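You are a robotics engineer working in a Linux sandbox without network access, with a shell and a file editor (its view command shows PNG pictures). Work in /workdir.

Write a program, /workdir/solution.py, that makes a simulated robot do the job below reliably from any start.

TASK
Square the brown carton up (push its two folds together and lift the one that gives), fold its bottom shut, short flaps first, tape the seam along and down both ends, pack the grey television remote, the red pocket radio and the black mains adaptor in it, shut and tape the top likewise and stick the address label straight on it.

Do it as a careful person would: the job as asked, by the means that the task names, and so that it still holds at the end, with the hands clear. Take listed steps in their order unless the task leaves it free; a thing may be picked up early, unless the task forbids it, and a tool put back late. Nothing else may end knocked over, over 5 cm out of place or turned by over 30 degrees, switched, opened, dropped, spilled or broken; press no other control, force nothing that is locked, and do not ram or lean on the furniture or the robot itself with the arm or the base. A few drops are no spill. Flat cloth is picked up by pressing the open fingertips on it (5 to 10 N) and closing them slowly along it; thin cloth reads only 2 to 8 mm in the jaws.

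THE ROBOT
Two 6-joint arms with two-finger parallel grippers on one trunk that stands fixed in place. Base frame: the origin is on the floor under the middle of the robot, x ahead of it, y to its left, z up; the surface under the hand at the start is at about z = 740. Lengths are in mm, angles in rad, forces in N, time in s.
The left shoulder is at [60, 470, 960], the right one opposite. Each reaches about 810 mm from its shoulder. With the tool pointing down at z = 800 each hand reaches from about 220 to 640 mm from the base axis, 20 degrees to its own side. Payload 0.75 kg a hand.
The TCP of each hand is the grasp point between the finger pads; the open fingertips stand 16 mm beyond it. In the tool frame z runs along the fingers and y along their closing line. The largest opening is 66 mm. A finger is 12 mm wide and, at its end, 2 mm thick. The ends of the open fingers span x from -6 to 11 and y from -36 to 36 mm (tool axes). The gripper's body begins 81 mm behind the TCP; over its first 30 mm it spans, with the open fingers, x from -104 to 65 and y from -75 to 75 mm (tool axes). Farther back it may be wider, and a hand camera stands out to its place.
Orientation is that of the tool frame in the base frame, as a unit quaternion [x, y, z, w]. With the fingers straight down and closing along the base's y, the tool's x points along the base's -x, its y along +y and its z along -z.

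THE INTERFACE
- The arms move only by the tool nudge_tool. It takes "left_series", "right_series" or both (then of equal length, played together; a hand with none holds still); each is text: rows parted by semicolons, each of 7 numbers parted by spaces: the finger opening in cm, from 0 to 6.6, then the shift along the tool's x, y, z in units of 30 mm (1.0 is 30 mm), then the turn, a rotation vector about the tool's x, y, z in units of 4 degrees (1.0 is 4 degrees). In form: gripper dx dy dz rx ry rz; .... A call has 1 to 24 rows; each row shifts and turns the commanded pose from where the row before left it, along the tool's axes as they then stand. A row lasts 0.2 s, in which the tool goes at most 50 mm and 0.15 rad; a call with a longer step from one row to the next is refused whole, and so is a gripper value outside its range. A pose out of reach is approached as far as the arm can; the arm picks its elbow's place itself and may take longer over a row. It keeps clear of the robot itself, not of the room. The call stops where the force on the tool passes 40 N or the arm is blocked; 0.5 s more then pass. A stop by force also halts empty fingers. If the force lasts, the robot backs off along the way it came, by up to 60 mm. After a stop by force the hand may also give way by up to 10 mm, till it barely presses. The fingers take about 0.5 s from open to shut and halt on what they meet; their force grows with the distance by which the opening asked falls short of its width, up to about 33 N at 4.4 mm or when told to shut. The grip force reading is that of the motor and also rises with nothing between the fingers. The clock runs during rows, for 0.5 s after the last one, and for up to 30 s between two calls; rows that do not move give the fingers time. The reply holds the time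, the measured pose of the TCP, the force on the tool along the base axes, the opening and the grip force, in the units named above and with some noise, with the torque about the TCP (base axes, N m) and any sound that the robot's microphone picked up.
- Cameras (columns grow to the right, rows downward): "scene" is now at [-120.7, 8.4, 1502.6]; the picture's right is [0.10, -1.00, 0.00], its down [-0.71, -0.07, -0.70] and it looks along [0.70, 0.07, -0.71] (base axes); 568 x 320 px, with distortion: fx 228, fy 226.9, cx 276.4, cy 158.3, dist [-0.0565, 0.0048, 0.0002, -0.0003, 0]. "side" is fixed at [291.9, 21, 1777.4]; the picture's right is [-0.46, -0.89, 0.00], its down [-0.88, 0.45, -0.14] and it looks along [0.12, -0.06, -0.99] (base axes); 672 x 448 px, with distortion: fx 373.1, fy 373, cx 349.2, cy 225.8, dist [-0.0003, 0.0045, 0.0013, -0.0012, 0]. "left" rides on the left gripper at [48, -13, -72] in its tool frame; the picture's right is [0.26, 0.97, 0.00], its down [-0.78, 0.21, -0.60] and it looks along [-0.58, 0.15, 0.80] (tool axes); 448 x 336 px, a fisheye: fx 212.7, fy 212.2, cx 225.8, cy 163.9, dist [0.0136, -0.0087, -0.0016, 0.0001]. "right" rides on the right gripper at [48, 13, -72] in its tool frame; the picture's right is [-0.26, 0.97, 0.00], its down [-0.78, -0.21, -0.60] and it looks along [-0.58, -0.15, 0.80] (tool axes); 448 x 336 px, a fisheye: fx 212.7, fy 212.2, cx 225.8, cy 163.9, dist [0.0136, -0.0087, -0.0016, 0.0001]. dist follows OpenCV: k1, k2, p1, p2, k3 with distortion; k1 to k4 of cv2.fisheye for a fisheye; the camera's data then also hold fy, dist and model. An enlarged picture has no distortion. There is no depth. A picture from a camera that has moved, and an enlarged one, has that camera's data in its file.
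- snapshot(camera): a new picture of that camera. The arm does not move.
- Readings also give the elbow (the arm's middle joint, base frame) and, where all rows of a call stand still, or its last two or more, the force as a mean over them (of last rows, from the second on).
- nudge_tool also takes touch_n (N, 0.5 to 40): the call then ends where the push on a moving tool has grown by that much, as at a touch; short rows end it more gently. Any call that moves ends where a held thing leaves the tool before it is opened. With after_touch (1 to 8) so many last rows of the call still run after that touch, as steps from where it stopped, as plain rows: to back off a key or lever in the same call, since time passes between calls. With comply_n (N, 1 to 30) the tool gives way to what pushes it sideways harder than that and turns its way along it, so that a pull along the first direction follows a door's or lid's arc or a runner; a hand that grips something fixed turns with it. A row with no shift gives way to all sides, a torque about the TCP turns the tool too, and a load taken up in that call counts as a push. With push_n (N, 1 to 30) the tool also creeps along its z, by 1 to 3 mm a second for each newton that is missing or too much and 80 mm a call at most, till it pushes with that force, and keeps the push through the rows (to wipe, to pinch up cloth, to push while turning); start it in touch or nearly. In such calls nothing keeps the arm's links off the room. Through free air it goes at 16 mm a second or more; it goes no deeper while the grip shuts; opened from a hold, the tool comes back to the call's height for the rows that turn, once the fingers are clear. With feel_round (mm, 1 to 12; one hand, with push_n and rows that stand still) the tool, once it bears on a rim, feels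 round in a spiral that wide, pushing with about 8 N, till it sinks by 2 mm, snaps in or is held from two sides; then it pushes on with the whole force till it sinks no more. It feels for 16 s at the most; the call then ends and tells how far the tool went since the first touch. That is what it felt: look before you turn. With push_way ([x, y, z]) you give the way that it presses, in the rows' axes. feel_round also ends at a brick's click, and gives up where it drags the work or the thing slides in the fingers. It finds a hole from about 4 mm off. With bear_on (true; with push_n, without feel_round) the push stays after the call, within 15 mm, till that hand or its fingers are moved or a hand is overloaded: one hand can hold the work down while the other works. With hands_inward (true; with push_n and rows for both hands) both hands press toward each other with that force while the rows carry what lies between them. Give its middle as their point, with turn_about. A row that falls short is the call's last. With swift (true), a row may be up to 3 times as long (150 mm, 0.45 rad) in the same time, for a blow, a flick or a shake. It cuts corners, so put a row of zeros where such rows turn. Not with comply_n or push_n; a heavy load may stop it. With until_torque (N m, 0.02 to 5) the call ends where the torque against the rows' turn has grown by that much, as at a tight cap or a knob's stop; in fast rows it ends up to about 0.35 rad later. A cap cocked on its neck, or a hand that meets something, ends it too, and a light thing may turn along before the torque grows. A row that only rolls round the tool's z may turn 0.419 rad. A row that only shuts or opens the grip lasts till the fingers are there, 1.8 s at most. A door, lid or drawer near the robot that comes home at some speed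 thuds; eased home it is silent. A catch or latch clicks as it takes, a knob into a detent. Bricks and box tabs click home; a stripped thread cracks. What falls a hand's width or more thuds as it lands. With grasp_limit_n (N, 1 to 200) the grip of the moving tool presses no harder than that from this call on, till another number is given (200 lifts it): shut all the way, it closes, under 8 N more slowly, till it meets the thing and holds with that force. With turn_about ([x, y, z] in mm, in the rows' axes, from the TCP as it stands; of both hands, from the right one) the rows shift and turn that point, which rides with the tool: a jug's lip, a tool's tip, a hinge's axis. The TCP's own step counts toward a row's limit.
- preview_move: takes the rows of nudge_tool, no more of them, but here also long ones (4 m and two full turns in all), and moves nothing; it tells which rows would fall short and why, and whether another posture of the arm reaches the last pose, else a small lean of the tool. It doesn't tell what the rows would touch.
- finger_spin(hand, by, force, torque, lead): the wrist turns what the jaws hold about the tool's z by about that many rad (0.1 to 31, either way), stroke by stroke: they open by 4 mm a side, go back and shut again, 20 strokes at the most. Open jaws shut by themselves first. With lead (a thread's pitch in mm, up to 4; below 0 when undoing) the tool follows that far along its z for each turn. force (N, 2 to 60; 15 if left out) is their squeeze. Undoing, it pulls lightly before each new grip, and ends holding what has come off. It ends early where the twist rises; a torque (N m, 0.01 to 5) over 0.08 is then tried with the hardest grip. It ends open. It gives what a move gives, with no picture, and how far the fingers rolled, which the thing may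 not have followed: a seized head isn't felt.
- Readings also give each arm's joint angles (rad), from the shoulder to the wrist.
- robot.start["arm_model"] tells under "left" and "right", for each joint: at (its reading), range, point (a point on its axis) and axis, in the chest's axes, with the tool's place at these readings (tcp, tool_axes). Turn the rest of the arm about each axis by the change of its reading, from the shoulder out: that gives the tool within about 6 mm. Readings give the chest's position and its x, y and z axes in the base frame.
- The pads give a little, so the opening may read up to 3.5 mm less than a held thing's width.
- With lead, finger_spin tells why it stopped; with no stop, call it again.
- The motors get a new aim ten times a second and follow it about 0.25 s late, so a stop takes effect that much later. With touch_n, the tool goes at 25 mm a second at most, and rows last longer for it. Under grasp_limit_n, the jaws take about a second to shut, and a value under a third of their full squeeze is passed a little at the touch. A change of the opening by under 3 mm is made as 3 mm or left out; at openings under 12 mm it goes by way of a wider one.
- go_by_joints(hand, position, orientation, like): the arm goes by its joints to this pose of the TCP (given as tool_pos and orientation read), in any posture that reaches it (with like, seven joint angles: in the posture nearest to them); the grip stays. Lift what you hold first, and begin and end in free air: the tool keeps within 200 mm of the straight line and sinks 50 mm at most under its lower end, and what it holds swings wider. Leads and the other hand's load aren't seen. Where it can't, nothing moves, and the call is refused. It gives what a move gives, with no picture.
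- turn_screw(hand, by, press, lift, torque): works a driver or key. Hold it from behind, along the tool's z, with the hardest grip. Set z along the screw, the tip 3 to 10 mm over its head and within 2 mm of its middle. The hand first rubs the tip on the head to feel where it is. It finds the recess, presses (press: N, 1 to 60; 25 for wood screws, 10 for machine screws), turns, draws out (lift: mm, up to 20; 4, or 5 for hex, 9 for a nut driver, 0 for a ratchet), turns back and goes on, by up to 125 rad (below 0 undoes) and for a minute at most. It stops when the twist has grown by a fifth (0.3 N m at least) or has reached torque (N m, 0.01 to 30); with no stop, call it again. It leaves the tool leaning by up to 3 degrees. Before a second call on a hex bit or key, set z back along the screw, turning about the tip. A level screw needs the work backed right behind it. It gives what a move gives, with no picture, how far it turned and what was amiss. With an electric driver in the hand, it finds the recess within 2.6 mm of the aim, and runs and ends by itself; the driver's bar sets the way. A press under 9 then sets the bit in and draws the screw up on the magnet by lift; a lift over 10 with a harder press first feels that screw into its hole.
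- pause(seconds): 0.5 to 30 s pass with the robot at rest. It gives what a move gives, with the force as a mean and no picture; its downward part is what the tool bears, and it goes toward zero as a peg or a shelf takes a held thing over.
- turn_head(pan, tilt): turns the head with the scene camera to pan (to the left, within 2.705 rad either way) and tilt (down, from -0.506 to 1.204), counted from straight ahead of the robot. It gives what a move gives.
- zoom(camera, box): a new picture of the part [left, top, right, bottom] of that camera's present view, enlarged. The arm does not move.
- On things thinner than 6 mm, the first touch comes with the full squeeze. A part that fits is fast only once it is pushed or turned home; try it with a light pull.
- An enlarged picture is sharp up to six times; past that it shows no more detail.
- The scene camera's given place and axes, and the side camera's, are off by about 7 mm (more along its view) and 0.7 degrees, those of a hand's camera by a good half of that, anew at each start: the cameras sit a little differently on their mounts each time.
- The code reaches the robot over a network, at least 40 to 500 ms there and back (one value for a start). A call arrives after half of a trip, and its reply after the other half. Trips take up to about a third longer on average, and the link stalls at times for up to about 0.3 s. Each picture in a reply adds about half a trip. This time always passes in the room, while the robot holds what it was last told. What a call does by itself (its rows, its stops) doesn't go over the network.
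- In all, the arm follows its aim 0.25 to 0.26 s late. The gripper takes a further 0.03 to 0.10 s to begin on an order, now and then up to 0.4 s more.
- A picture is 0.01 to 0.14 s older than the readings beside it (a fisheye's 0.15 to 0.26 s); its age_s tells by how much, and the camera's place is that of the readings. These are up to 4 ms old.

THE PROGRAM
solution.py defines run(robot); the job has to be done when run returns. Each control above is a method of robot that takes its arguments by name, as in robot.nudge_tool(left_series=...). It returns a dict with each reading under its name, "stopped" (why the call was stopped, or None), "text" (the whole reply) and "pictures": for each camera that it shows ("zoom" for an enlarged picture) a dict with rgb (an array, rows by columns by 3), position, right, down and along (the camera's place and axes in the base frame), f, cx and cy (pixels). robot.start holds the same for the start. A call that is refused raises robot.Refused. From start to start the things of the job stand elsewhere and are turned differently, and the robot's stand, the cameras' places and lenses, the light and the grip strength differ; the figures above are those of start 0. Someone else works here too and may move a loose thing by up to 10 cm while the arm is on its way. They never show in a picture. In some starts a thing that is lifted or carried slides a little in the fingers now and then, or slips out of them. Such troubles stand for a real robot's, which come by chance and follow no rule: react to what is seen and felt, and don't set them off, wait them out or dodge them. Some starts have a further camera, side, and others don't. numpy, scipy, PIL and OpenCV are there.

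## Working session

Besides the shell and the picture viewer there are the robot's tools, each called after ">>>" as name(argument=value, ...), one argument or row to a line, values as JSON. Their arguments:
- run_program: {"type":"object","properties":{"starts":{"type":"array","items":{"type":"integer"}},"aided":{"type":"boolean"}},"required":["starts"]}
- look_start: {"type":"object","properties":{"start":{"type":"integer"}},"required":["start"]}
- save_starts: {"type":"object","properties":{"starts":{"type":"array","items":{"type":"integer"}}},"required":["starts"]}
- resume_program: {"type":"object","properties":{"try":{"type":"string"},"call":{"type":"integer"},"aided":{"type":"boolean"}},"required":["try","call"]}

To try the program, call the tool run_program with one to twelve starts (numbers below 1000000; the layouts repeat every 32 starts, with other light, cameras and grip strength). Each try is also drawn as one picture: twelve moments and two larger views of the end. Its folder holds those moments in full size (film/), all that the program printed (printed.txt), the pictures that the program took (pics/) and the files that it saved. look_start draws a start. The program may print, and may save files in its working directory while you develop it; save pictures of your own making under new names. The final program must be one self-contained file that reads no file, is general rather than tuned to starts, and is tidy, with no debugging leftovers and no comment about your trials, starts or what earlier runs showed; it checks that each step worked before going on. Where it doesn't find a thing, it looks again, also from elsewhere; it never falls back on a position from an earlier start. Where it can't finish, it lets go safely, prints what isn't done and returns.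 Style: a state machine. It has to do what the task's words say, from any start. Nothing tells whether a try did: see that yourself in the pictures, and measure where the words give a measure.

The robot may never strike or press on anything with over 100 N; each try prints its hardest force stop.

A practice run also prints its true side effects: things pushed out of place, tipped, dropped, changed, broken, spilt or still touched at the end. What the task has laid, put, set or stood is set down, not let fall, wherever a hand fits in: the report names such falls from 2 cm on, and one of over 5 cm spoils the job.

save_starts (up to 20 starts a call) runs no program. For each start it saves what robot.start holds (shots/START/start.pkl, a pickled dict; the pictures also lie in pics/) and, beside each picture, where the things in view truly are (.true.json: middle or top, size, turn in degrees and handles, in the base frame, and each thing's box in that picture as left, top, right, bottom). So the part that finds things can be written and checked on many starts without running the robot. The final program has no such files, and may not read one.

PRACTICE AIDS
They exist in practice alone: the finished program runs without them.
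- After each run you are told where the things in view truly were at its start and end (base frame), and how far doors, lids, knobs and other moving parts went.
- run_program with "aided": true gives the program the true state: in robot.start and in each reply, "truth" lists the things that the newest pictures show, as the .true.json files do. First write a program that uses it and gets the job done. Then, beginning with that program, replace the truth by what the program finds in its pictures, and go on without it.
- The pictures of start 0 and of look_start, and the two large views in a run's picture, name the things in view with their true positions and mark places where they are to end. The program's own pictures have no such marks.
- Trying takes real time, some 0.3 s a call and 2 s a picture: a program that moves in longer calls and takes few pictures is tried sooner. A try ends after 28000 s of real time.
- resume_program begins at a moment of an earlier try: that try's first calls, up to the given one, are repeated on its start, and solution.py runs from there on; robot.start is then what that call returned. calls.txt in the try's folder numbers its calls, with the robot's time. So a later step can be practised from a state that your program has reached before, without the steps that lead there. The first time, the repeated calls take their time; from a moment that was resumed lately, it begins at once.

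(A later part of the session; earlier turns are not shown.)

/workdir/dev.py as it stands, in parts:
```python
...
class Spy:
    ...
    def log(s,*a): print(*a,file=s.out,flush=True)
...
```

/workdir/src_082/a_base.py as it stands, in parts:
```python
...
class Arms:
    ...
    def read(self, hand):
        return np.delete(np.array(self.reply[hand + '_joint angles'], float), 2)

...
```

```bash
cd /workdir; ls; cat dev.py; cat build.py; cat stub.sh; wc -l src/*.py
```

```text
__pycache__
build.py
cal
dev.py
dry.py
ev.sh
exp.py
lag
last.sh
lay.py
layouts.pkl
lg.sh
lib.py
m.png
m2.png
mont.py
old
p1.py
p2.py
p3.py
pics
plot.py
runs
shots
show.py
solution.py
src
src_064
src_067
src_078
src_080
src_082
st.sh
start0
state
stub.sh
sub.py
summary.txt
t.py
t1.py
t10.py
t11.py
t12.py
t13.py
t14.py
t15.py
t16.py
t17.py
t18.py
t19.py
t2.py
t3.py
t4.py
t5.py
t6.py
t7.py
t8.py
t9.py
tidy.sh
tl.sh
tt.py
tv.py
util.py
v.py
"""Dev harness: loads src/*.py into one namespace, adds logging, truth and stage snapshots."""
import os,re,sys,glob,pickle,threading,time,traceback,types
_m=types.ModuleType('job'); sys.modules['job']=_m; NS=_m.__dict__
for f in sorted(glob.glob('/workdir/src/*.py')): exec(compile(open(f).read(),f,'exec'),NS)
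globals().update({k:v for k,v in NS.items() if not k.startswith('__')})
import util
def f0(v): return '['+' '.join('%.0f'%x for x in np.ravel(v))+']'
def f1(v): return '['+' '.join('%.1f'%x for x in np.ravel(v))+']'
def f2(v): return '['+' '.join('%.2f'%x for x in np.ravel(v))+']'
def watchdog(limit):
    def kill(): time.sleep(limit); print('WATCHDOG',flush=True); os._exit(3)
    threading.Thread(target=kill,daemon=True).start()
class Spy:
    """Wraps the robot: counts calls, keeps the truth, logs."""
    def __init__(s,robot,limit):
        watchdog(limit); s.r=robot; s.start=robot.start; s.Refused=robot.Refused; s.n=0; s.out=open('log.txt','w'); s.truth={}; s.t=robot.start.get('time_s',0)
        s.no=int(re.search(r'start(\d+)',os.getcwd()).group(1)); s.take(robot.start); s.cams={}; s.job=None; s.watch={}; s.last=''
    def log(s,*a): print(*a,file=s.out,flush=True)
    def take(s,r):
        s.t=r.get('time_s',s.t)
        for t in r.get('truth') or []: s.truth[t['name'].replace('brown carton ','')]=dict(t,t=s.t)
        return r
    def __getattr__(s,name):
        def f(**k):
            s.n+=1; r=s.take(getattr(s.r,name)(**k))
            e=[l for l in r['text'].split('\n') if l.startswith('heard')]
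            if r.get('stopped'): e.append('STOP '+str(r['stopped'])[:90])
            if e: s.log('     #%d '%s.n+' / '.join(e)[:200])
            return r
        return f
    def rep(s,tag,hands=('left','right'),box=True):
        a=s.job.arms; t='#%d %s'%(s.n,tag)
        for h in hands:
            p,R=a.pose(h); c,C=a.target(h); tip=p+16*R[:,2]
            G_=GUNS[-1] if GUNS and s.job.state=='tape' else Gun(a,s.job.box)
            if s.job.state=='tape' and h=='right': tip=G_.lid.local(G_.roller())
            g=s.truth.get('red tape gun')
            if s.job.state in('take_gun','tape','return_gun') and h=='right' and g and g['t']==s.t and a.width(h)<35:
                G=R@G_.hold().T; c0=np.array(g['centre'],float); d=G.T@(np.array(g['handles'][0])-c0); an=wrap(azimuth(d)-azimuth([-93,-17]))
                bn=np.degrees(np.arctan2(d[2]-1,np.hypot(d[0],d[1]))); N=c0+G@rot(Z,an)@rot(Y,bn)@[140,-51,1]; B=true_place(s.truth,'box')[1]
                t+=' gun%s a%.0f b%.0f T%.2f d%.0f'%(f0(B.local(N)-[0,0,s.job.box.origin[2]+3.5-TABLE] if s.job.state=='tape' else G.T@(N-G_.roller())),an,bn,np.array(a.reply['right_wrist_torque'])@R[:,2],G_.twist)
            t+=' |%s%s e%s F%s w%.0f'%(h[0].upper(),f0(tip),f0(p-c),f0(a.reply[h+'_ft_force']),a.width(h))
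        b=s.box() if box else ''
        s.log(t+(b if b!=s.last else '')); s.last=b
    def dump(s):
        cams={k:dict(v,rgb=np.zeros(v['rgb'].shape[:2]+(0,))) for k,v in s.cams.items()}
        j=s.job; d=dict(arms={k:v for k,v in j.arms.__dict__.items() if k!='robot'},job={k:v for k,v in j.__dict__.items() if k not in('arms','eyes','put_back')},
            eyes={k:v for k,v in j.eyes.__dict__.items() if k not in('arms','S','v')},n=s.n,t=s.t,truth=s.truth,cams=cams)
        d['arms']['reply']={k:v for k,v in j.arms.reply.items() if k!='pictures'}
        pickle.dump(d,open('/workdir/state/%s_%d.pkl'%(os.path.basename(os.getcwd()),s.n),'wb'))
    def box(s):
        T=s.truth; t=' ||'; new=lambda n:n in T and T[n]['t']==s.t
        if new('inside'): t+=' in%s y%.0f'%(f0(T['inside']['top']),wrap(T['inside']['yaw'],180))
        elif new('brown carton'): c=T['brown carton']; t+=' C%s y%.0f'%(f0(c['centre']),c['yaw'])
        if new('brown carton') and T['brown carton']['tilt']!=90: t+=' t%s'%T['brown carton']['tilt']
        for n in ('left wall','right wall','back wall'):
            if new(n): t+=' sq%.0f'%(T[n]['now'] if n[0]!='b' else 180-T[n]['now']); break
        for n in sorted(T):
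            if 'flap' in n and 'brown' not in n and new(n) and abs(T[n]['now'])>1.5 and abs(T[n]['now']-90)>1.5: t+=' %s%.0f'%(''.join(w[0] for w in n.split()[:2]),T[n]['now'])
        if 'label' in s.job.state and new('address label'): c=T['address label']; t+=' L%s y%.0f t%s'%(f0(s.job.box.local(np.array(c['centre']))),wrap(c['yaw']+90-s.job.box.yaw),c.get('tilt'))
        if s.job.state=='pack':
            for k,n in NAMES.items():
                if new(n) and T[n]['centre']!=s.__dict__.get(k): t+=' %s%s y%.0f'%(k[:3],f0(T[n]['centre']),wrap(T[n]['yaw']+90,180)); s.__dict__[k]=T[n]['centre']
        return t
    def look(s,P,size,cam='side'):
        try:
            if cam not in s.cams: s.cams[cam]=s.snapshot(camera=cam)['pictures'][cam]
        except s.Refused: return s.look(P,size,'scene')
        p=s.cams[cam]; uv=util.project(p,P)[0]; hw=size/2*p['f']/((np.asarray(P)-p['position'])@p['along'])
        H,W=p['rgb'].shape[:2]; hw=min(hw,W/2); hh=hw*H/W
        u=np.clip(uv[0],hw,W-hw); v=np.clip(uv[1],hh,H-hh)
        s.zoom(camera=cam,box=[max(0,int(u-hw)),max(0,int(v-hh)),min(W,int(u+hw)),min(H,int(v+hh))])
_play=Arms.play
GUNS=[]; _gi=Gun.__init__
def gi(s,*a):
    _gi(s,*a)
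    if sys._getframe(1).f_code.co_name=='tape': GUNS.append(s)
Gun.__init__=gi
def play(self,paths,*a,**k):
    r=_play(self,paths,*a,**k); S=self.robot
    fr=[f for f in traceback.extract_stack() if f.filename.endswith('job.py')]
    fr=[f for f in fr if f.name not in('creep','roll','bear')] or fr
    tag='%s:%d'%(fr[-1].name,fr[-1].lineno) if fr else '?'
    S.rep(tag,list(paths))
    w=S.watch.get(S.job.state)
    if w: S.look(self.tip(list(paths)[-1]) if len(w)>2 else S.job.site.at(up=100),*w[:2])
    return r
Arms.play=play
NAMES={'remote':'grey television remote','radio':'red pocket radio','adaptor':'black mains adaptor'}
RealEyes=Eyes
def keep(S,kind,views,**k):
    for v in views: v.slopes={}; v.shades={}
    os.makedirs('data',exist_ok=True)
    pickle.dump(dict(kind=kind,views=[{a:b for a,b in v.__dict__.items()} for v in views],truth=S.truth,t=S.t,state=S.job.state,upright=S.job.upright,site=S.job.site and (S.job.site.origin,S.job.site.yaw),
        poses={h:S.job.arms.pose(h) for h in HANDS},gauge=np.zeros(3) if S.job.eyes.gauge is None else S.job.eyes.gauge,start=S.no,**k),open('data/%03d_%s.pkl'%(S.n,kind),'wb'))
def data(pattern):
    for f in sorted(glob.glob('/workdir/runs/%s.pkl'%pattern)):
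        d=pickle.load(open(f,'rb')); vs=[]
        for a in d['views']: v=View.__new__(View); v.__dict__.update(a); v.shades={}; vs.append(v)
        d['views']=vs; d['file']=f[14:]; yield d
def true_place(T,k):
    if k in ITEMS: t=T[NAMES[k]]; return t,Place(at_height(t['centre'],TABLE),wrap(t['yaw']+90,180))
    if k=='label': t=T['address label']; return t,Place(at_height(t['centre'],815),t['yaw']+90)
    if k=='gun': t=T['red tape gun']; return t,Place(at_height(np.array(t['centre'])+rot(Z,t['yaw'])@[30,8,1],770),t['yaw'])
    c=T['inside']; y=c['yaw']+90
    if k=='flat carton': return c,Place(at_height(np.array(c['top'])+40*heading(y)-76.5*heading(y+90),TABLE),y)
    if k=='opened carton': return c,Place(at_height(np.array(c['top'])+40*heading(y),TABLE),y)
    return c,Place(at_height(c['top'],TABLE),wrap(c['yaw'],180))
class TrueEyes(RealEyes):
    """The real eyes, with a log and a store of their pictures."""
    def __init__(s,arms): RealEyes.__init__(s,arms); s.S=arms.robot; s.v=[]; s.gauge=None
    def snapshot(s,c): v=RealEyes.snapshot(s,c); s.v.append(v); return v
    def look(s,*a): v=RealEyes.look(s,*a); s.v.append(v); return v
    def calibrate(s): RealEyes.calibrate(s); s.v=[]; s.S.log('offsets',f1(s.errors['left'][6:]/DEG),f1(s.errors['right'][6:]/DEG))
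    def flush(s,kind,p=None):
        if s.v: keep(s.S,kind.replace(' ','-'),s.v,place=p and p.__dict__,box=s.S.job.box and s.S.job.box.__dict__,flaps=s.S.job.flaps)
        s.v=[]
    def note(s,name,f,*a,**k):
        s.flush('misc'); p=None
        try: p=f(s,*a,**k); return p
        finally:
            n=len(s.v); s.flush(name,p); t='  #%d see %s (%d)'%(s.S.n,name,n)
            if p:
                t+=' %s y%.0f s%.2f'%(f0(p.origin[:2]),p.yaw,p.score)+(' '+f0(p.flaps) if hasattr(p,'flaps') else '')+(' lean%d'%p.lean if hasattr(p,'lean') else '')
                try:
                    c,T=true_place(s.S.truth,name)
                    if s.gauge is None: s.gauge=p.origin-T.origin; t+=' gauge'+f0(s.gauge)
                    t+=' err%s %.1f'%(f0((p.origin-T.origin-s.gauge)[:2]),wrap(p.yaw-T.yaw,180))+('' if c['t']>s.S.t-4 else ' old')
                except KeyError: pass
            s.S.log(t)
    def search(s,name,*a,**k): return s.note(name,RealEyes.search,name,*a,**k)
    def confirm(s,name,hand): return s.note(name,RealEyes.confirm,name,hand)
def peek(j,hand,target,pos,zoom=None):
    a=j.arms; sg=1 if hand=='right' else -1; L=unit([-.58,-.15*sg,.8]); c=np.array([48,13*sg,-72.]); d=unit(np.array(target,float)-pos); best=None
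    R0=Rotation.align_vectors([d],[L])[0].as_matrix()
    for r in range(0,360,15):
        R=rot(d,r)@R0; p=pos-R@c
        for q in postures(hand,p,R,10):
            sc=abs(q-a.aim[hand]).sum()+3*R[2,2]
            if p[2]>860 and (best is None or sc<best[0]): best=(sc,p,R)
    a.fly({hand:(best[1]+60*Z,best[2])}); a.go(hand,best[1:]); a.grip(hand,66)
    p=a.call('snapshot',camera=hand)['pictures'][hand]
    if zoom: a.call('zoom',camera=hand,box=[int(226-zoom),int(164-zoom*.75),int(226+zoom),int(164+zoom*.75)])
    a.shift(hand,60*Z); a.park(hand)
def drive(robot,limit=1200,until=(),watch={},true=True,state=None,end=None,most=99):
    S=Spy(robot,limit); S.watch=watch
    if true: NS['Eyes']=TrueEyes
    j=S.job=Job(S)
    if robot.start.get('time_s',0)>0:
        for f in sorted(glob.glob('/workdir/state/*_start%d_*.pkl'%S.no),reverse=True):
            d=pickle.load(open(f,'rb'))
            if abs(d.get('t',d['arms']['reply']['time_s'])-robot.start['time_s'])<2.5 and ('left_joint angles' not in robot.start or np.allclose(d['arms']['reply']['right_joint angles']+d['arms']['reply']['left_joint angles'],robot.start['right_joint angles']+robot.start['left_joint angles'],atol=.01)): break
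        else: raise SystemExit('no state %s %s'%(robot.start['time_s'],list(robot.start)))
        S.log('resumed',f)
        j.arms.__dict__.update(d['arms']); j.__dict__.update(d['job']); j.eyes.__dict__.update(d['eyes']); j.put_back=j.return_gun; S.n=d['n']; S.truth=d['truth']; S.cams=d['cams']; S.t=j.arms.reply['time_s']
    if state: j.state=state
    NS['print']=lambda *a:S.log('  #%d >>'%S.n,*a)
    try:
        for _ in range(100):
            S.dump(); S.log('== %s call %d t %.0f'%(j.state,S.n,S.t))
            if j.state=='done' or j.state in until: break
            was=j.state; j.step(); j.eyes.flush('after-'+was)
            if sum(v for k,v in j.setbacks.items() if k!='slides')>most: S.log('too many setbacks'); break
        if end: end(S,j)
    except Exception: S.log(''.join(l for l in traceback.format_exc().split('\n') if 'e_job' in l or not l.startswith(' '))[-500:])
    return S,j
"""Concatenates src/*.py into solution.py. With an argument, a logger is appended."""
import glob,sys
text=''.join(open(f).read() for f in sorted(glob.glob('/workdir/src/*.py')))
if len(sys.argv)>1:
    first=text[:text.index(open('/workdir/src/e_job.py').read()[:200])].count('\n'); last=text.count('\n')
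    dev=open('/workdir/dev.py').read()
    dev=dev[dev.index('def f0'):]
    dev=dev.replace("if f.filename.endswith('job.py')]","if f.filename==play.__code__.co_filename and %d<f.lineno<=%d]"%(first,last)).replace("fr[-1].lineno) if fr","fr[-1].lineno-%d) if fr"%first)
    text+='\nimport os,re,sys,glob,pickle,threading,time,traceback,types,builtins\nNS=globals()\n'+dev+'''
_m=types.ModuleType('job'); sys.modules['job']=_m
for _c in Place,View,Views: _c.__module__='job'; setattr(_m,_c.__name__,_c)
def run(robot):
    drive(robot,%s)
'''%sys.argv[1]
open('/workdir/solution.py','w').write(text)
#!/bin/bash
# usage: stub.sh "args of drive"
printf "import sys; sys.path.insert(0,'/workdir')\nfrom dev import *\ndef run(robot):\n    drive(robot,%s)\n" "$1" > /workdir/solution.py
  365 src/a_base.py
  125 src/b_things.py
  338 src/c_vision.py
  117 src/d_eyes.py
  814 src/e_job.py
 1759 total
```

```bash
cd /workdir; python3 - <<'E'
s=open('dev.py').read()
s=s.replace("import os,re,sys,glob,pickle,threading,time,traceback,types\n","import os,re,sys,glob,pickle,threading,time,traceback,types,builtins\n")
s=s.replace("print('WATCHDOG',flush=True)","builtins.print('WATCHDOG',flush=True)")
s=s.replace("def log(s,*a): print(*a,file=s.out,flush=True)","def log(s,*a): builtins.print(*a,file=s.out,flush=True)")
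open('dev.py','w').write(s)
E
python3 - <<'E'
import ast,glob
src=''.join(open(f).read() for f in sorted(glob.glob('/workdir/src/*.py')))
def names(t):
    out=set()
    for n in ast.parse(t).body:
        if isinstance(n,(ast.FunctionDef,ast.ClassDef)): out.add(n.name)
        elif isinstance(n,ast.Assign):
            for x in n.targets:
                for y in ast.walk(x):
                    if isinstance(y,ast.Name): out.add(y.id)
        elif isinstance(n,ast.Import):
            for a in n.names: out.add(a.asname or a.name)
    return out
d=open('/workdir/dev.py').read(); d=d[d.index('def f0'):]
print(names(src)&(names(d)|{'os','re','sys','glob','pickle','threading','time','traceback','types'}))
E
cat src/a_base.py
```

```text
{'Gun', 'Arms'}
"""Squares, folds, tapes, packs, closes and labels a carton with two arms. Lengths in mm, base frame."""
import collections
import functools
import itertools

import cv2
import numpy as np
from scipy.spatial.transform import Rotation

# ---------------------------------------------------------------- geometry

DEG = np.pi / 180
X, Y, Z = np.eye(3)
TABLE = 740.0
HANDS = ('left', 'right')


class Trouble(Exception):
    """A step did not work out."""


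def require(fact, complaint):
    if not fact:
        raise Trouble(complaint)


def unit(v):
    return np.asarray(v, float) / np.linalg.norm(v)


def sind(a):
    return np.sin(a * DEG)


def cosd(a):
    return np.cos(a * DEG)


def rot(axis, degrees):
    return Rotation.from_rotvec(unit(axis) * degrees * DEG).as_matrix()


def heading(degrees):
    return np.array([cosd(degrees), sind(degrees), 0.0])


def azimuth(v):
    return np.arctan2(v[1], v[0]) / DEG


def wrap(a, period=360):
    return (a + period / 2) % period - period / 2


def at_height(p, z):
    return np.array([p[0], p[1], z], float)


def frame(z, y):
    """Tool axes with the fingers along z, closing as nearly as possible along y."""
    z = unit(z)
    y = unit(y - z * (y @ z))
    return np.stack([np.cross(y, z), y, z], 1)


def leaning(towards, tilt, closing):
    """Tool axes with the fingers down, their tips leading by tilt degrees in a level direction."""
    return frame(-Z * cosd(tilt) + towards * sind(tilt), closing)


def by_tip(tip, axes):
    """The tool pose that puts the fingertips' end at a point."""
    return tip - 16 * axes[:, 2], axes


# ---------------------------------------------------------------- kinematics

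UPPER, FORE, TOOL, BEND = 305.9, 300.0, 200.0, 0.1974
LIMITS = np.array([[-3.05, 3.05], [-1.81, 1.22], [0.035, 3.10], [-3.05, 3.05], [-1.83, 2.19], [-3.05, 3.05]])
SHOULDER = {'left': np.array([60.0, 470, 960]), 'right': np.array([60.0, -470, 960])}
SENSE = {'left': np.array([-1.0, 1, 1, -1, 1, -1]), 'right': np.ones(6)}
STIFFNESS = np.array([250.0, 250, 300, 150, 150, 150])
FLANGE = np.array([[0.0, 0, 1], [0, 1, 0], [-1, 0, 0]])
PARK = {'left': np.array([0.25, -0.3, 1.85, 0, 1.55, 0.25]), 'right': np.array([-0.25, -0.3, 1.85, 0, 1.55, -0.25])}


def rx(a):
    c, s = np.cos(a), np.sin(a)
    return np.array([[1, 0, 0], [0, c, -s], [0, s, c]])


def ry(a):
    c, s = np.cos(a), np.sin(a)
    return np.array([[c, 0, s], [0, 1, 0], [-s, 0, c]])


def rz(a):
    c, s = np.cos(a), np.sin(a)
    return np.array([[c, -s, 0], [s, c, 0], [0, 0, 1]])


def links(hand, q):
    """Elbow, wrist, tool point and tool axes at these joint angles."""
    q = q * SENSE[hand]
    waist = rz(q[0])
    elbow = SHOULDER[hand] + waist @ ry(q[1] + BEND) @ Z * UPPER
    fore = waist @ ry(q[1] + q[2] - np.pi / 2)
    wrist = elbow + fore @ X * FORE
    axes = fore @ rx(q[3]) @ ry(q[4]) @ rx(q[5]) @ FLANGE
    return elbow, wrist, wrist + axes[:, 2] * TOOL, axes


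def forward(hand, q):
    return links(hand, q)[2:]


def postures(hand, p, axes, spare=2.0):
    """All joint angles that reach a tool pose with some stretch to spare."""
    w = p - axes[:, 2] * TOOL - SHOULDER[hand]
    d = np.linalg.norm(w)
    if not 40 < d < UPPER + FORE - spare:
        return []
    q0 = np.arctan2(w[1], w[0])
    q1 = np.arctan2(np.hypot(w[0], w[1]), w[2]) - np.arccos((UPPER**2 + d * d - FORE**2) / (2 * UPPER * d)) - BEND
    q2 = np.pi - np.arccos((UPPER**2 + FORE**2 - d * d) / (2 * UPPER * FORE)) + BEND
    m = (rz(q0) @ ry(q1 + q2 - np.pi / 2)).T @ axes @ FLANGE.T
    found = [np.array([q0, q1, q2, np.arctan2(s * m[1, 0], -s * m[2, 0]), s * np.arccos(np.clip(m[0, 0], -1, 1)),
                       np.arctan2(s * m[0, 1], s * m[0, 2])]) * SENSE[hand] for s in (1, -1)]
    return [q for q in found if np.all(q > LIMITS[:, 0]) and np.all(q < LIMITS[:, 1])]


def reaches(hand, poses, spare=8):
    return all(postures(hand, *pose, spare) for pose in poses)


def solve(hand, p, axes, near=None):
    found = postures(hand, p, axes)
    if not found:
        raise Trouble('the %s hand does not reach %s' % (hand, np.round(p)))
    return min(found, key=lambda q: abs(q[3]) - 0.8 * np.sign(q[4]) if near is None else abs(q - near).sum())


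def straight(hand, q, goals, speed=150, spin=40):
    """Joint angles, one set a row, along straight lines through the goal poses."""
    p, axes = forward(hand, q)
    path = []
    for goal, goal_axes in goals:
        turn = Rotation.from_matrix(axes.T @ goal_axes).as_rotvec()
        rows = max(1, int(np.ceil(5 * max(np.linalg.norm(goal - p) / speed, np.linalg.norm(turn) / DEG / spin) - 1e-6)))
        for k in np.arange(1, rows + 1) / rows:
            step = solve(hand, p + (goal - p) * k, axes @ Rotation.from_rotvec(turn * k).as_matrix(), q)
            if abs(step - q).max() > 1.3:
                raise Trouble('the %s wrist cannot follow to %s' % (hand, np.round(goal)))
            q = step
            path.append(q)
        p, axes = goal, goal_axes
    return path


def swing(start, end):
    rows = max(2, int(np.ceil((abs(end - start) / [0.09, 0.09, 0.11, 0.15, 0.13, 0.15]).max())))
    return [start + (end - start) * k / rows for k in range(1, rows + 1)]


def divided(rows):
    """The steps from each row of {hand: joint angles} to the next, none longer than the robot takes."""
    steps = []
    for start, end in zip(rows, rows[1:]):
        parts = 1
        for h in start:
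            (p0, a0), (p1, a1) = forward(h, start[h]), forward(h, end[h])
            turn = Rotation.from_matrix(a0.T @ a1).magnitude()
            parts = max(parts, int(np.ceil(max(np.linalg.norm(p1 - p0) / 47, abs(end[h] - start[h]).max() / 0.2, turn / 0.145))))
        steps += [{h: start[h] + (end[h] - start[h]) * k / parts for h in start} for k in range(1, parts + 1)]
    return steps


def lead(hand, q, way):
    """How far the motors' aim must be ahead of joints that turn this way, against friction and the arm's weight."""
    elbow, wrist, p = [(v - SHOULDER[hand])[:2] / 1000 for v in links(hand, q)[:3]]
    load = (0.5 * elbow + 0.9 * wrist + 0.6 * p) @ unit(wrist)
    friction = np.array([3.0, 10 + 9 * load, 8.0, 4.5, 4.0, 4.0])
    return (friction * way + [0, -5.6 - 22.3 * load, -3.7, 0, 0, 0]) / 1000


def tip_of(pose):
    return pose[0] + 16 * pose[1][:, 2]


# ---------------------------------------------------------------- arms

class Arms:
    """Moves the arms in true coordinates, given the joints' offsets.

    aim is where a hand is meant to be and sent is what its motors were told. The two differ by the offsets, by the
    lead against friction and by a bias, which makes up for the error that is left or presses on something.
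    """

    def __init__(self, robot):
        self.robot = robot
        self.reply = robot.start
        self.offset = {h: np.zeros(6) for h in HANDS}
        self.opening = dict.fromkeys(HANDS, 66.0)
        self.sent, self.aim, self.way, self.bias = {}, {}, {}, {}
        self.adrift = set(HANDS)
        self.sounds = ''
        self.held = None
        for h in HANDS:
            self.halted(h)

    def halted(self, hand):
        """After a stop the motors aim at where the hand is."""
        self.sent[hand], self.aim[hand] = self.read(hand), self.joints(hand)
        self.way[hand], self.bias[hand] = np.zeros(6), np.zeros(6)

    def call(self, control, **arguments):
        try:
            reply = getattr(self.robot, control)(**arguments)
        except self.robot.Refused as refusal:
            raise Trouble('%s was refused: %s' % (control, refusal))
        if 'left_tool_pos' in reply:
            self.reply = reply
        self.sounds += ''.join(line for line in reply['text'].splitlines() if line.startswith('heard'))
        return reply

    def heard(self, sound):
        """Whether this was heard since the last time of asking."""
        sounds, self.sounds = self.sounds, ''
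        return sound in sounds

    def read(self, hand):
        return np.delete(np.array(self.reply[hand + '_joint angles'], float), 2)

    def joints(self, hand):
        return self.read(hand) + self.offset[hand]

    def pose(self, hand):
        return forward(hand, self.joints(hand))

    def tip(self, hand):
        return tip_of(self.pose(hand))

    def stretch(self, hand):
        return np.linalg.norm(links(hand, self.joints(hand))[1] - SHOULDER[hand])

    def target(self, hand):
        return forward(hand, self.aim[hand])

    def width(self, hand):
        return self.reply[hand + '_width']

    def play(self, paths, grips=None, steady=False, bias=None):
        """Runs joint paths together. The bias fades to the given one, or to none, unless steady."""
        rows = max(map(len, paths.values()))
        told = [{} for _ in range(rows)]
        for h, path in paths.items():
            final = self.bias[h] if steady else (bias or {}).get(h, np.zeros(6))
            for i in range(rows):
                q = path[min(i, len(path) - 1)]
                self.way[h] = np.clip(self.way[h] + (q - self.aim[h]) / 0.004, -1, 1)
                self.aim[h] = q
                fade = min(1, (i + 1) / min(rows, 3))
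                told[i][h] = q - self.offset[h] + lead(h, q, self.way[h]) + self.bias[h] + (final - self.bias[h]) * fade
            self.bias[h] = final
        self.opening.update(grips or {})
        self.send(told)

    def send(self, told):
        """Sends rows of {hand: joint angles}. Friction alone can trip a stop, most of all in a stretched arm, so it goes on."""
        stops = 0
        while stops < (6 if any(self.stretch(h) > 525 for h in told[0]) else 2):
            steps = divided([{h: self.sent[h] for h in told[0]}] + told)
            for first in range(0, len(steps), 24):
                batch = steps[first:first + 24]
                series = {h + '_series': self.series(h, [step[h] for step in batch]) for h in told[0]}
                stopped = self.call('nudge_tool', **series)['stopped']
                if stopped:
                    break
                self.sent.update(batch[-1])
            else:
                return
            self.sent = {h: self.read(h) for h in HANDS}
            self.adrift.update(HANDS)
            stops += 1 if 'left the tool' not in stopped else 6 if self.held else 0.4
            told = steps[first + np.argmin([sum(abs(q - self.sent[h]).sum() for h, q in step.items()) for step in batch]):]
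        for h in HANDS:
            self.halted(h)
        raise Trouble('the arm was ' + stopped)

    def series(self, hand, path):
        p, axes = forward(hand, self.sent[hand])
        rows = []
        for q in path:
            p1, axes1 = forward(hand, q)
            step = np.r_[axes.T @ (p1 - p) / 30, Rotation.from_matrix(axes.T @ axes1).as_rotvec() / DEG / 4]
            rows.append('%.2f ' % (self.opening[hand] / 10) + ' '.join('%.5f' % v for v in step))
            p, axes = p1, axes1
        return ';'.join(rows)

    def move(self, goals, grips=None, speed=150, spin=35, **options):
        """Straight lines through {hand: poses}. Lists of equal length keep in step."""
        legs = {h: [] for h in goals}
        for i in range(max(map(len, goals.values()))):
            leg = {h: straight(h, legs[h][-1] if legs[h] else self.aim[h], [g[min(i, len(g) - 1)]], speed, spin)
                   for h, g in goals.items()}
            rows = max(map(len, leg.values()))
            for h, path in leg.items():
                known = np.array([legs[h][-1] if legs[h] else self.aim[h]] + path)
                when = np.arange(1, rows + 1) / rows * len(path)
                legs[h] += list(np.stack([np.interp(when, np.arange(len(known)), column) for column in known.T], 1))
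        self.play(legs, grips, **options)

    def go(self, hand, *goals, grip=None, **options):
        self.move({hand: goals}, None if grip is None else {hand: grip}, **options)

    def shift(self, hand, by, **options):
        p, axes = self.target(hand)
        self.go(hand, (p + by, axes), **options)

    def fly(self, goals, grips=None):
        """Joint moves through free air to {hand: pose}."""
        self.play({h: swing(self.aim[h], solve(h, *pose)) for h, pose in goals.items()}, grips)

    def creep(self, goals, grips=None, speed=60):
        """Goes from where the hands really are through {hand: poses}, so that the error so far is made up for."""
        for h in goals:
            self.aim[h] = self.joints(h)
            self.bias[h] = self.sent[h] - self.read(h) - lead(h, self.aim[h], self.way[h])
        self.move(goals, grips, speed=speed, steady=True)

    def settle(self, *hands, within=2.0, tries=2):
        wanted = {h: self.target(h) for h in hands}
        for _ in range(tries):
            off = {h: [pose] for h, pose in wanted.items() if np.linalg.norm(self.pose(h)[0] - pose[0]) > within}
            if off:
                self.creep(off)

    def press(self, forces):
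        """Leans on what the fingertips touch with about {hand: force in N}, for as long as the moves are steady."""
        bias = {}
        for h, force in forces.items():
            q = self.aim[h] = self.joints(h)
            torque = np.array([(tip_of(forward(h, q + step)) - self.tip(h)) @ force for step in np.eye(6) / 1000])
            self.way[h] = np.clip(self.way[h] + torque, -1, 1)
            bias[h] = torque / STIFFNESS
        self.play({h: [self.aim[h]] * 3 for h in forces}, bias=bias)

    def grip(self, hand, opening, rows=3):
        self.play({hand: [self.aim[hand]] * rows}, {hand: opening}, steady=True)

    def parked(self, hand):
        return np.allclose(self.aim[hand], PARK[hand], atol=0.1)

    def park(self, *hands):
        """Swings open hands out of the way. The first time, a move to a given pose makes the motors' aim known."""
        hands = hands or HANDS
        self.play({h: swing(self.aim[h], PARK[h]) for h in hands}, dict.fromkeys(hands, 66))
        for h in self.adrift.intersection(hands):
            sent = PARK[h] - self.offset[h]
            p, axes = forward(h, sent)
            self.call('go_by_joints', hand=h, position=p.tolist(), orientation=Rotation.from_matrix(axes).as_quat().tolist(),
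                      like=np.insert(sent, 2, 0).tolist())
            self.halted(h)
            self.sent[h], self.aim[h] = sent, PARK[h]
            self.adrift.remove(h)
```

```bash
cd /workdir; sed -n 1,420p src/e_job.py
```

```text
# ---------------------------------------------------------------- the job

# The state to go on from after a trouble, where it is not the same one.
RESUME = {'square': 'find_carton', 'arrange': 'find_carton', 'stand': 'find_carton', 'fold_long': 'check_tape',
          'check_lid': 'check_tape', 'tape': 'check_tape', 'return_gun': 'check_tape',
          'turn_over': 'find_side', 'stick_label': 'check_label', 'press_label': 'check_label'}
STEPS = 'carton squared', 'bottom shut and taped', 'things packed', 'top shut and taped', 'label stuck on'


class Job:
    """The state machine. Each state is a method that does one step, checks it and names the next state."""

    def __init__(self, robot):
        self.arms = Arms(robot)
        self.eyes = Eyes(self.arms)
        self.state = 'survey'
        self.steps_done = 0
        self.setbacks = collections.Counter()
        self.upright = False
        self.flaps = [0, 0, 0, 0]
        self.packed = []
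        self.skew = self.tilt = 0
        self.site = self.box = self.gun_home = self.carried = self.put_back = None

    def run(self):
        for _ in range(150):
            if self.state == 'done':
                return
            self.step()
        self.give_up()

    def step(self):
        try:
            self.state = getattr(self, self.state)()
        except Trouble as trouble:
            print('%s: %s' % (self.state, trouble))
            self.setbacks[self.state, self.upright] += 1
            if self.setbacks[self.state, self.upright] > (12 if self.state == 'pack' else 4):
                self.state = self.give_up()
            else:
                self.let_go(('right',) if self.state == 'take_gun' else HANDS)
                self.state = RESUME.get(self.state, self.state)

    def give_up(self):
        self.let_go(HANDS)
        print('Not done: ' + ', '.join(STEPS[self.steps_done:]))
        return 'done'

    def let_go(self, hands):
        """Sets down what is held, and takes the hands up and out of the way."""
        arms = self.arms
        actions = [self.set_down] if arms.held else []
        for hand in hands:
            actions += [functools.partial(self.withdraw, hand), functools.partial(arms.park, hand)]
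        for action in actions:
            try:
                action()
            except Trouble as trouble:
                print('letting go: %s' % trouble)
            arms.held = None

    def set_down(self):
        self.arms.grip(self.arms.held, 0)
        if self.arms.width(self.arms.held) > 8:
            self.put_back()

    def withdraw(self, hand):
        arms = self.arms
        if not arms.parked(hand):
            arms.grip(hand, min(66, arms.width(hand) + 14))
            self.rise(hand, 1020 - arms.tip(hand)[2])

    def rise(self, hand, by):
        """Goes up, and as far towards the shoulder as the arm's reach asks."""
        p, axes = self.arms.target(hand)
        inward = unit(at_height(SHOULDER[hand] - p, 0))
        for back in range(0, 200, 10):
            if reaches(hand, [(p + max(by, 0) * Z + back * inward, axes)]):
                return self.arms.shift(hand, max(by, 0) * Z + back * inward)

    # ------------------------------------------------------------ setting the carton up

    def survey(self):
        self.eyes.calibrate()
        self.eyes.find('label')
        return 'arrange'

    def item_outlines(self):
        return np.concatenate([self.eyes.find(name).outline(*size[:2]) for name, size in ITEMS.items()])

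    def choose_site(self, leftmost, yaw):
        """Where the carton is to stand: before the label feeder and clear of the things that go into it."""
        site = Place([np.clip(self.eyes.seen['label'].origin[0] - 254, 350, 405), leftmost, TABLE], yaw)
        room = site.local(self.item_outlines())[:, 1].min() - HALF_WIDE - 22
        self.site = Place(site.origin + min(0, room) * Y, site.yaw)

    @staticmethod
    def backing(flat, across, up, tilt):
        """The left hand's pose beside the flat carton's left fold."""
        return by_tip(flat.at(0, HALF_FLAT + across, up), leaning(-flat.v, tilt, -flat.u))

    def arrange(self):
        """Slides the flat carton to where both hands have room and reach at its folds."""
        flat, items, label = self.eyes.find('flat carton'), self.item_outlines(), self.eyes.seen['label']
        gun = self.eyes.find('gun')
        others = np.concatenate([Place(label.at(26), label.yaw).outline(130, 125), Place(gun.at(-120, -25), gun.yaw).outline(130, 30),
                                 gun.origin + circle(55, 0)[:, 0]])

        def room(place):
            """How much more room there is than the hands and the opening carton need."""
            left, right = (Place(place.at(0, side * HALF_FLAT), place.yaw) for side in (1, -1))
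            return min(left.distance(items, 50, 80) - 2, right.distance(others, 20, 70) - 5, place.distance(items, 243, 373) - 22,
                       place.distance(others, 243, 373) - 8, place.origin[0] - max(label.origin[0] - 264, 365))

        def tilts(place, spare):
            return [tilt for tilt in (14, 18, 22, 26, 30)
                    if reaches('left', [self.backing(place, 12, up, tilt) for up in (-2, 60)], spare)]

        if room(flat) > -2 * self.setbacks['slides'] and tilts(flat, 4) and abs(flat.yaw) < 16:
            self.tilt = tilts(flat, 4)[0]
            return 'square'
        self.setbacks['slides'] += 1
        require(self.setbacks['slides'] < 7, 'the flat carton does not go where there is room')
        places = [Place(flat.origin + [x, y, 0], yaw)
                  for x in range(-130, 41, 10) for y in range(-90, 91, 10) for yaw in range(-12, 13, 4)]
        costs = [60 * max(0, 10 - room(place)) + np.linalg.norm(place.origin - flat.origin) + 2 * abs(place.yaw - flat.yaw)
                 for place in places]
        nearest = [(costs[i], places[i]) for i in np.argsort(costs)[:300]]
        goal = min(nearest, key=lambda option: option[0] + 5 * min(tilts(option[1], 14), default=200))[1]
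        if np.linalg.norm(goal.origin - flat.origin) + 2 * abs(goal.yaw - flat.yaw) < 12 and tilts(flat, 4):
            self.tilt = tilts(flat, 4)[0]
            return 'square'
        self.slide(flat, goal)
        self.eyes.seen['flat carton'] = goal
        return 'arrange'

    def slide(self, flat, goal):
        """Presses the fingertips on the flat carton and rubs it to and fro, for it turns only while it slides."""
        arms, legs = self.arms, 1 + int(abs(goal.yaw - flat.yaw) / 2)
        way = [Place(flat.origin + (goal.origin - flat.origin) * k / legs + 11 * (-1)**k * X, flat.yaw + (goal.yaw - flat.yaw) * k / legs)
               for k in range(1, legs)]

        def on(place, up):
            return by_tip(place.at(0, -20, up), leaning(place.u, 0, place.v))

        arms.fly({'right': on(flat, 90)}, {'right': 66})
        arms.go('right', on(flat, 25))
        arms.creep({'right': [on(flat, 7)]})
        arms.press({'right': -12 * Z})
        arms.go('right', *[on(place, arms.tip('right')[2] - TABLE) for place in way + [goal]], speed=50, steady=True)
        arms.shift('right', 90 * Z)
        arms.park('right')

    def square(self):
        """The left hand backs one fold. The right pushes the other, lifts it and leads it over, past upright."""
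        arms, flat = self.arms, self.eyes.seen['flat carton']
        pusher = leaning(flat.v, 11, flat.v)

        def left(across, up, tilt=0):
            return self.backing(flat, across, up, max(tilt, self.tilt))

        def right(across, up):
            return by_tip(flat.at(0, across + 3 - HALF_FLAT, up), pusher)

        def arc(angle, up=0):
            return right((160.5 if angle < 70 else 163.5) - 140 * cosd(angle), 140.5 * sind(angle) + up)

        arms.fly({'left': left(12, 60), 'right': right(-2, 60)}, {'left': 40, 'right': 21})
        moved = self.eyes.shifted('flat carton', 8, 0.35)
        require(not moved, 'the flat carton has been moved')
        arms.move({'left': [left(12, 12)], 'right': [right(-2, 16)]}, speed=80)
        arms.creep({'left': [left(12, -2)], 'right': [right(-2, 3)]})
        arms.go('right', right(22, 3), right(30, 10), right(30, 31), right(32, 41), speed=40, steady=True)
        rise = ((25, 20, 0), (40, 28, 1), (55, 34, 3), (68, 38, 8), (78, 42, 16), (88, 46, 24), (96, 48, 28))
        arms.move({'right': [arc(angle) for angle, _, _ in rise],
                   'left': [left(12 - 0.15 * up, 2 + up, tilt) for _, tilt, up in rise]}, speed=70)
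        arms.go('right', arc(96, -5))
        arms.go('left', left(82, 80, 48), left(150, 180, 35))
        arms.go('right', *[arc(angle) for angle in (100, 110, 120, 130)], speed=70)
        arms.call('pause', seconds=7)
        arms.go('right', *[arc(angle, 8) for angle in (120, 110, 100, 90, 80)], speed=60)
        arms.shift('right', 100 * Z - 10 * flat.v)
        arms.park()
        return 'stand'

    def find_carton(self):
        """Sees whether the carton lies flat, lies open or stands."""
        flat = self.eyes.seen.get('flat carton', Place([450, -220, TABLE], 0))
        view = self.eyes.look(flat.at(up=60), 700)
        scores = {'arrange': SHAPES['flat carton'].locate(view, flat, 120, 30).score + 0.05,
                  'stand': fit_tube(view, Place(flat.at(0, 75), flat.yaw), 120).score}
        if self.site:
            scores['fold_short'] = fit_open_box(view, self.on_site(), 120, self.flaps).score
        return max(scores, key=scores.get)

    def stand(self):
        """Takes the lying tube by its upper bottom flap and stands it on its top flaps."""
        arms, flat = self.arms, self.eyes.seen['flat carton']
        tube = self.eyes.search('opened carton', fit_tube, Place(flat.at(0, 75), flat.yaw), 480, 0.55)
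        require(abs(tube.lean) < 20, 'the carton is not square')
        self.steps_done = 1
        self.choose_site(-175, -10)
        pivot, goal = tube.at(121), self.site.at(0, HALF_WIDE)

        def pose(part, tip, back=0):
            axes = rot(Z, tube.yaw + (self.site.yaw - 90 - tube.yaw) * part) @ rot(Y, tip)
            p = pivot + (goal - pivot) * min(1, 1.5 * part) + axes @ [-211 - back, 0, 155.3]
            return p, axes @ frame(rot(Y, 15 - tip / 6) @ X, -Z)

        def raised(pose, by):
            return pose[0] + by * Z, pose[1]

        arms.fly({'right': raised(pose(0, 0, 70), 120)}, {'right': 50})
        arms.go('right', pose(0, 0, 70))
        arms.creep({'right': [pose(0, 0)]}, speed=90)
        arms.grip('right', 0)
        arms.go('right', *[raised(pose(*step), 8) for step in ((0, 15), (0.15, 30), (0.4, 45), (0.65, 58), (0.85, 68), (1, 76))])
        arms.go('right', pose(1, 83))
        arms.creep({'right': [pose(1, 90)]})
        arms.grip('right', 40)
        arms.shift('right', 90 * Z)
        arms.park('right')
        self.box = self.on_site()
        self.find_box()
        return 'fold_short'

    # ------------------------------------------------------------ folding

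    def on_site(self):
        """The middle of the rim, at the height of the upper long flaps' hinges, of a carton on its site."""
        return Place(self.site.at(up=WALL + (CARD if self.upright else FLAP)), self.site.yaw)

    def find_box(self, shut=False):
        guess = self.box or self.on_site()
        if shut:
            self.box = self.eyes.search('shut carton', fit_shut_box, guess, 420, 0.37, (24, 110), self.eyes.look_twice)
        else:
            self.box = self.eyes.search('open carton', lambda *where: fit_open_box(*where, self.flaps), guess, 440, 0.55)
        return self.box

    def fold_short(self):
        for which, end in enumerate((-1, 1)):
            for creases in range(4):
                box = self.centred_box()
                angle = box.flaps[which] if self.flaps[which] else 0
                if angle > 72:
                    break
                require(creases < 3, 'a short flap does not stay down')
                self.crease_short(box, end, angle)
                self.arms.park('right')
                self.flaps[which] = 86
        return 'fold_long'

    def centred_box(self):
        """Finds the open carton. If it has strayed, takes it by its right long flap and drags it back to its site."""
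        arms, box, site = self.arms, self.find_box(), self.on_site()
        if np.linalg.norm(box.origin - site.origin) < 22 and abs(box.yaw - site.yaw) < 8:
            return box

        def on_flap(place, angle, up=0):
            return by_tip(place.at(0, 55 * sind(angle) - 77, 55 * cosd(angle) - 4 + up), leaning(place.u, 0, place.v))

        arms.fly({'right': on_flap(box, self.flaps[3], 70)}, {'right': 60})
        arms.creep({'right': [on_flap(box, self.flaps[3]), on_flap(box, 0)]})
        arms.grip('right', 0)
        arms.go('right', on_flap(site, 0), speed=50, spin=15, steady=True)
        arms.grip('right', 40)
        arms.shift('right', 70 * Z)
        arms.park('right')
        self.box, self.flaps[3] = site, self.flaps[3] / 3
        return self.find_box()

    def crease_short(self, box, end, start):
        """Turns a short flap in by pinching it, lays it flat and then overbends it, so that it stays down."""
        arms, out = self.arms, end * box.u
        lean = 0.12 if end > 0 else 0
        hinge = box.at(110 * end, 8 + 70 * lean, -4.5)

        def axes(tilt):
            return frame(out * sind(tilt) - Z * cosd(tilt) + lean * box.v, -box.u)

        def on_flap(angle, radius, tilt, opening, up=0):
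            face = hinge + radius * (Z * cosd(angle) - out * sind(angle)) + CARD * (out * cosd(angle) + Z * sind(angle))
            return by_tip(face - opening / 2 * (out * cosd(tilt) + Z * sind(tilt)) + up * Z, axes(tilt))

        def over(inward, up):
            return by_tip(hinge - inward * out + up * Z, axes(0))

        def creep(*poses):
            arms.creep({'right': poses})

        arms.fly({'right': over(start / 2, 100)}, {'right': 64 if start else 50})
        creep(over(start / 2 - 2, 54))
        arms.grip('right', 0)
        creep(*[on_flap(angle, 54, angle, CARD, -1) for angle in (8, 16, 25)])
        creep(*[on_flap(angle, 54, angle, CARD, -2) for angle in (33, 42, 52)])
        for opening, angle, radius, tilt in (16, 64, 50, 46), (34, 77, 46, 20), (45, 88, 44, 0):
            arms.grip('right', opening)
            creep(on_flap(angle, radius, tilt, opening))
        creep(on_flap(105, 43, 0, 45))
        arms.go('right', over(60, 30), over(45, 80), over(10, 80), grip=52)
        arms.go('right', over(10, 10), speed=90)
        creep(over(9, -24))
        arms.grip('right', 18)
        arms.call('pause', seconds=30)
        arms.grip('right', 44)
        arms.go('right', over(14, 100))

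    def beside_flap(self, box, hand, angle, off=0.0, radius=55):
        """The pose with a fingertip on the outer face of a long flap, or off it."""
        side = 1 if hand == 'left' else -1
        tip = box.at(0, side * (75 - radius * sind(angle) + (9.5 + off) * cosd(angle)), radius * cosd(angle) + CARD * sind(angle))
        if hand == 'right':
            return by_tip(tip, leaning(box.v, 35, box.u))
        axes = self.holder(box)
        return by_tip(tip + 30 * axes[:, 1] - 20 * box.u, axes)

    @staticmethod
    def stretch(box):
        """By how many degrees more the left hand has to lean to reach a carton that stands far from it."""
        return np.clip((np.linalg.norm((box.origin - SHOULDER['left'])[:2]) - 735) / 2.5, 0, 11)

    def holder(self, box):
        """The left hand's axes for work on the carton's lid."""
        towards = heading(box.yaw - 55)
        return leaning(towards, 40 + self.stretch(box), np.cross(Z, towards))

    def fold_long(self):
        """Both hands fold the long flaps at once. The left then holds them down, a finger on each."""
        arms, box = self.arms, self.box

        def both(*steps):
            return {h: [self.beside_flap(box, h, *step) for step in steps] for h in HANDS}

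        first = -40 if self.upright else 0
        clear = {h: poses[0] for h, poses in both((first, 35)).items()}
        arms.fly({h: (p + 50 * Z, axes) for h, (p, axes) in clear.items()}, {'left': 60, 'right': 50})
        arms.move(both((first, 35), (first, 12)))
        for angle in range(first + 20, 81, 20):
            arms.creep(both((angle - 10,), (angle,)), speed=70)
        arms.creep({'left': [self.beside_flap(box, 'left', 82)], 'right': [self.beside_flap(box, 'right', 94)]})
        for up in 12, 5:
            arms.creep({'left': [by_tip(box.at(-52, -2, up), self.holder(box))]})
        arms.press({'left': -14 * Z})
        require(abs(arms.tip('left')[2] - box.origin[2] - 4) < 18, 'the long flaps are not held down')
        arms.shift('right', 60 * Z - 40 * box.v)
        arms.park('right')
        return 'check_lid'

    def check_lid(self):
        """Sees how far the folding has pushed the carton. The left hand hides much, so small turns count only in part."""
        before = self.box
        box = self.find_box(shut=True)
        (along, across, _), turn = before.local(box.origin), box.yaw - before.yaw
        if abs(across) < 20 and abs(turn) < 7:
            self.box = Place(before.at(along, np.clip(across, -3, 6)), before.yaw + np.clip(turn, -1.2, 1.2))
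        require(not flap_raised(self.eyes.look(box.origin, 420), self.box), 'a long flap has sprung up')
        return 'take_gun'

    # ------------------------------------------------------------ taping

    def gun_way(self, place):
        """Tool poses from the gun lying in a place to the gun hanging nose down just over the table."""
        poses, lying = [], place.at(*ROLL_TO_ROLLER)
        for part in np.linspace(0, 1, 13):
            axes = rot(Z, place.yaw + (-95 - place.yaw) * part) @ rot(Y, 90 * part)
            roller = lying + (np.array([self.site.origin[0] + 55, min(-440, self.box.origin[1] - 240), 0]) - lying) * part
            height = TABLE + 30 * cosd(90 * part) + ROLLER * sind(90 * part) + 25 * max(0, part - 0.6)
            poses.append((at_height(roller, height) + axes @ GUN_GRIP, axes @ GUN_TO_TOOL))
        return poses

    def take_gun(self):
        arms = self.arms
        if arms.parked('left'):
            return 'check_tape'
        p, axes = self.gun_way(self.eyes.find('gun'))[0]
        arms.fly({'right': (p + 90 * Z, axes)}, {'right': 66})
        arms.shift('right', -30 * Z)
        gun = self.eyes.confirm('gun', 'right')
        if not self.gun_home or np.linalg.norm(gun.origin - self.gun_home.origin) > 32:
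            self.gun_home = gun
        way = self.gun_way(gun)
        arms.go('right', (way[0][0] + 30 * Z, way[0][1]))
        arms.creep({'right': [way[0]]})
        arms.grip('right', 0, rows=4)
        self.check_hold('right', 'gun', HANDLE)
        arms.held, self.put_back = 'right', self.return_gun
        arms.go('right', *way[1:])
        arms.shift('right', 220 * Z)
        self.check_hold('right', 'gun', HANDLE)
        return 'tape'

    def check_hold(self, hand, name, width):
        if abs(self.arms.width(hand) + 1.5 - width) > 7:
            self.arms.held = None
            raise Trouble('the %s is not in the jaws' % name)

    def tape(self):
        """Rolls the tape up the far end, along the seam and down the near end, and cuts it there."""
        gun = Gun(self.arms, Place(self.box.at(up=CARD), self.box.yaw))
        for _ in range(2):
            self.arms.go('right', *[gun.pose(OUT + 28, 80, 5)] * 2)
            require(self.sight_roller(gun), 'the roller is not to be seen')
        self.tape_far_end(gun)
        self.sight_roller(gun)
        self.tape_seam(gun)
        self.tape_near_end(gun)
        return 'return_gun'

    def sight_roller(self, gun):
        """Sees how far the gun has turned in the jaws."""
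        reckoned = Place(gun.roller(), gun.lid.yaw)
        places = reckoned.grid(np.arange(-6, 15), np.arange(-44, 45))
        scores = SHAPES['roller'].match(self.eyes.look(reckoned.origin, 240), np.insert(places, 3, reckoned.yaw, 1), 1.2)
        print('roller', reckoned.local(places[scores.argmax()]).round(), round(scores.max(), 2))
        if scores.max() > 0.7:
            gun.droop += reckoned.local(places[scores.argmax()])[1] / -GUN_GRIP[0] / DEG
        return scores.max() > 0.7
```

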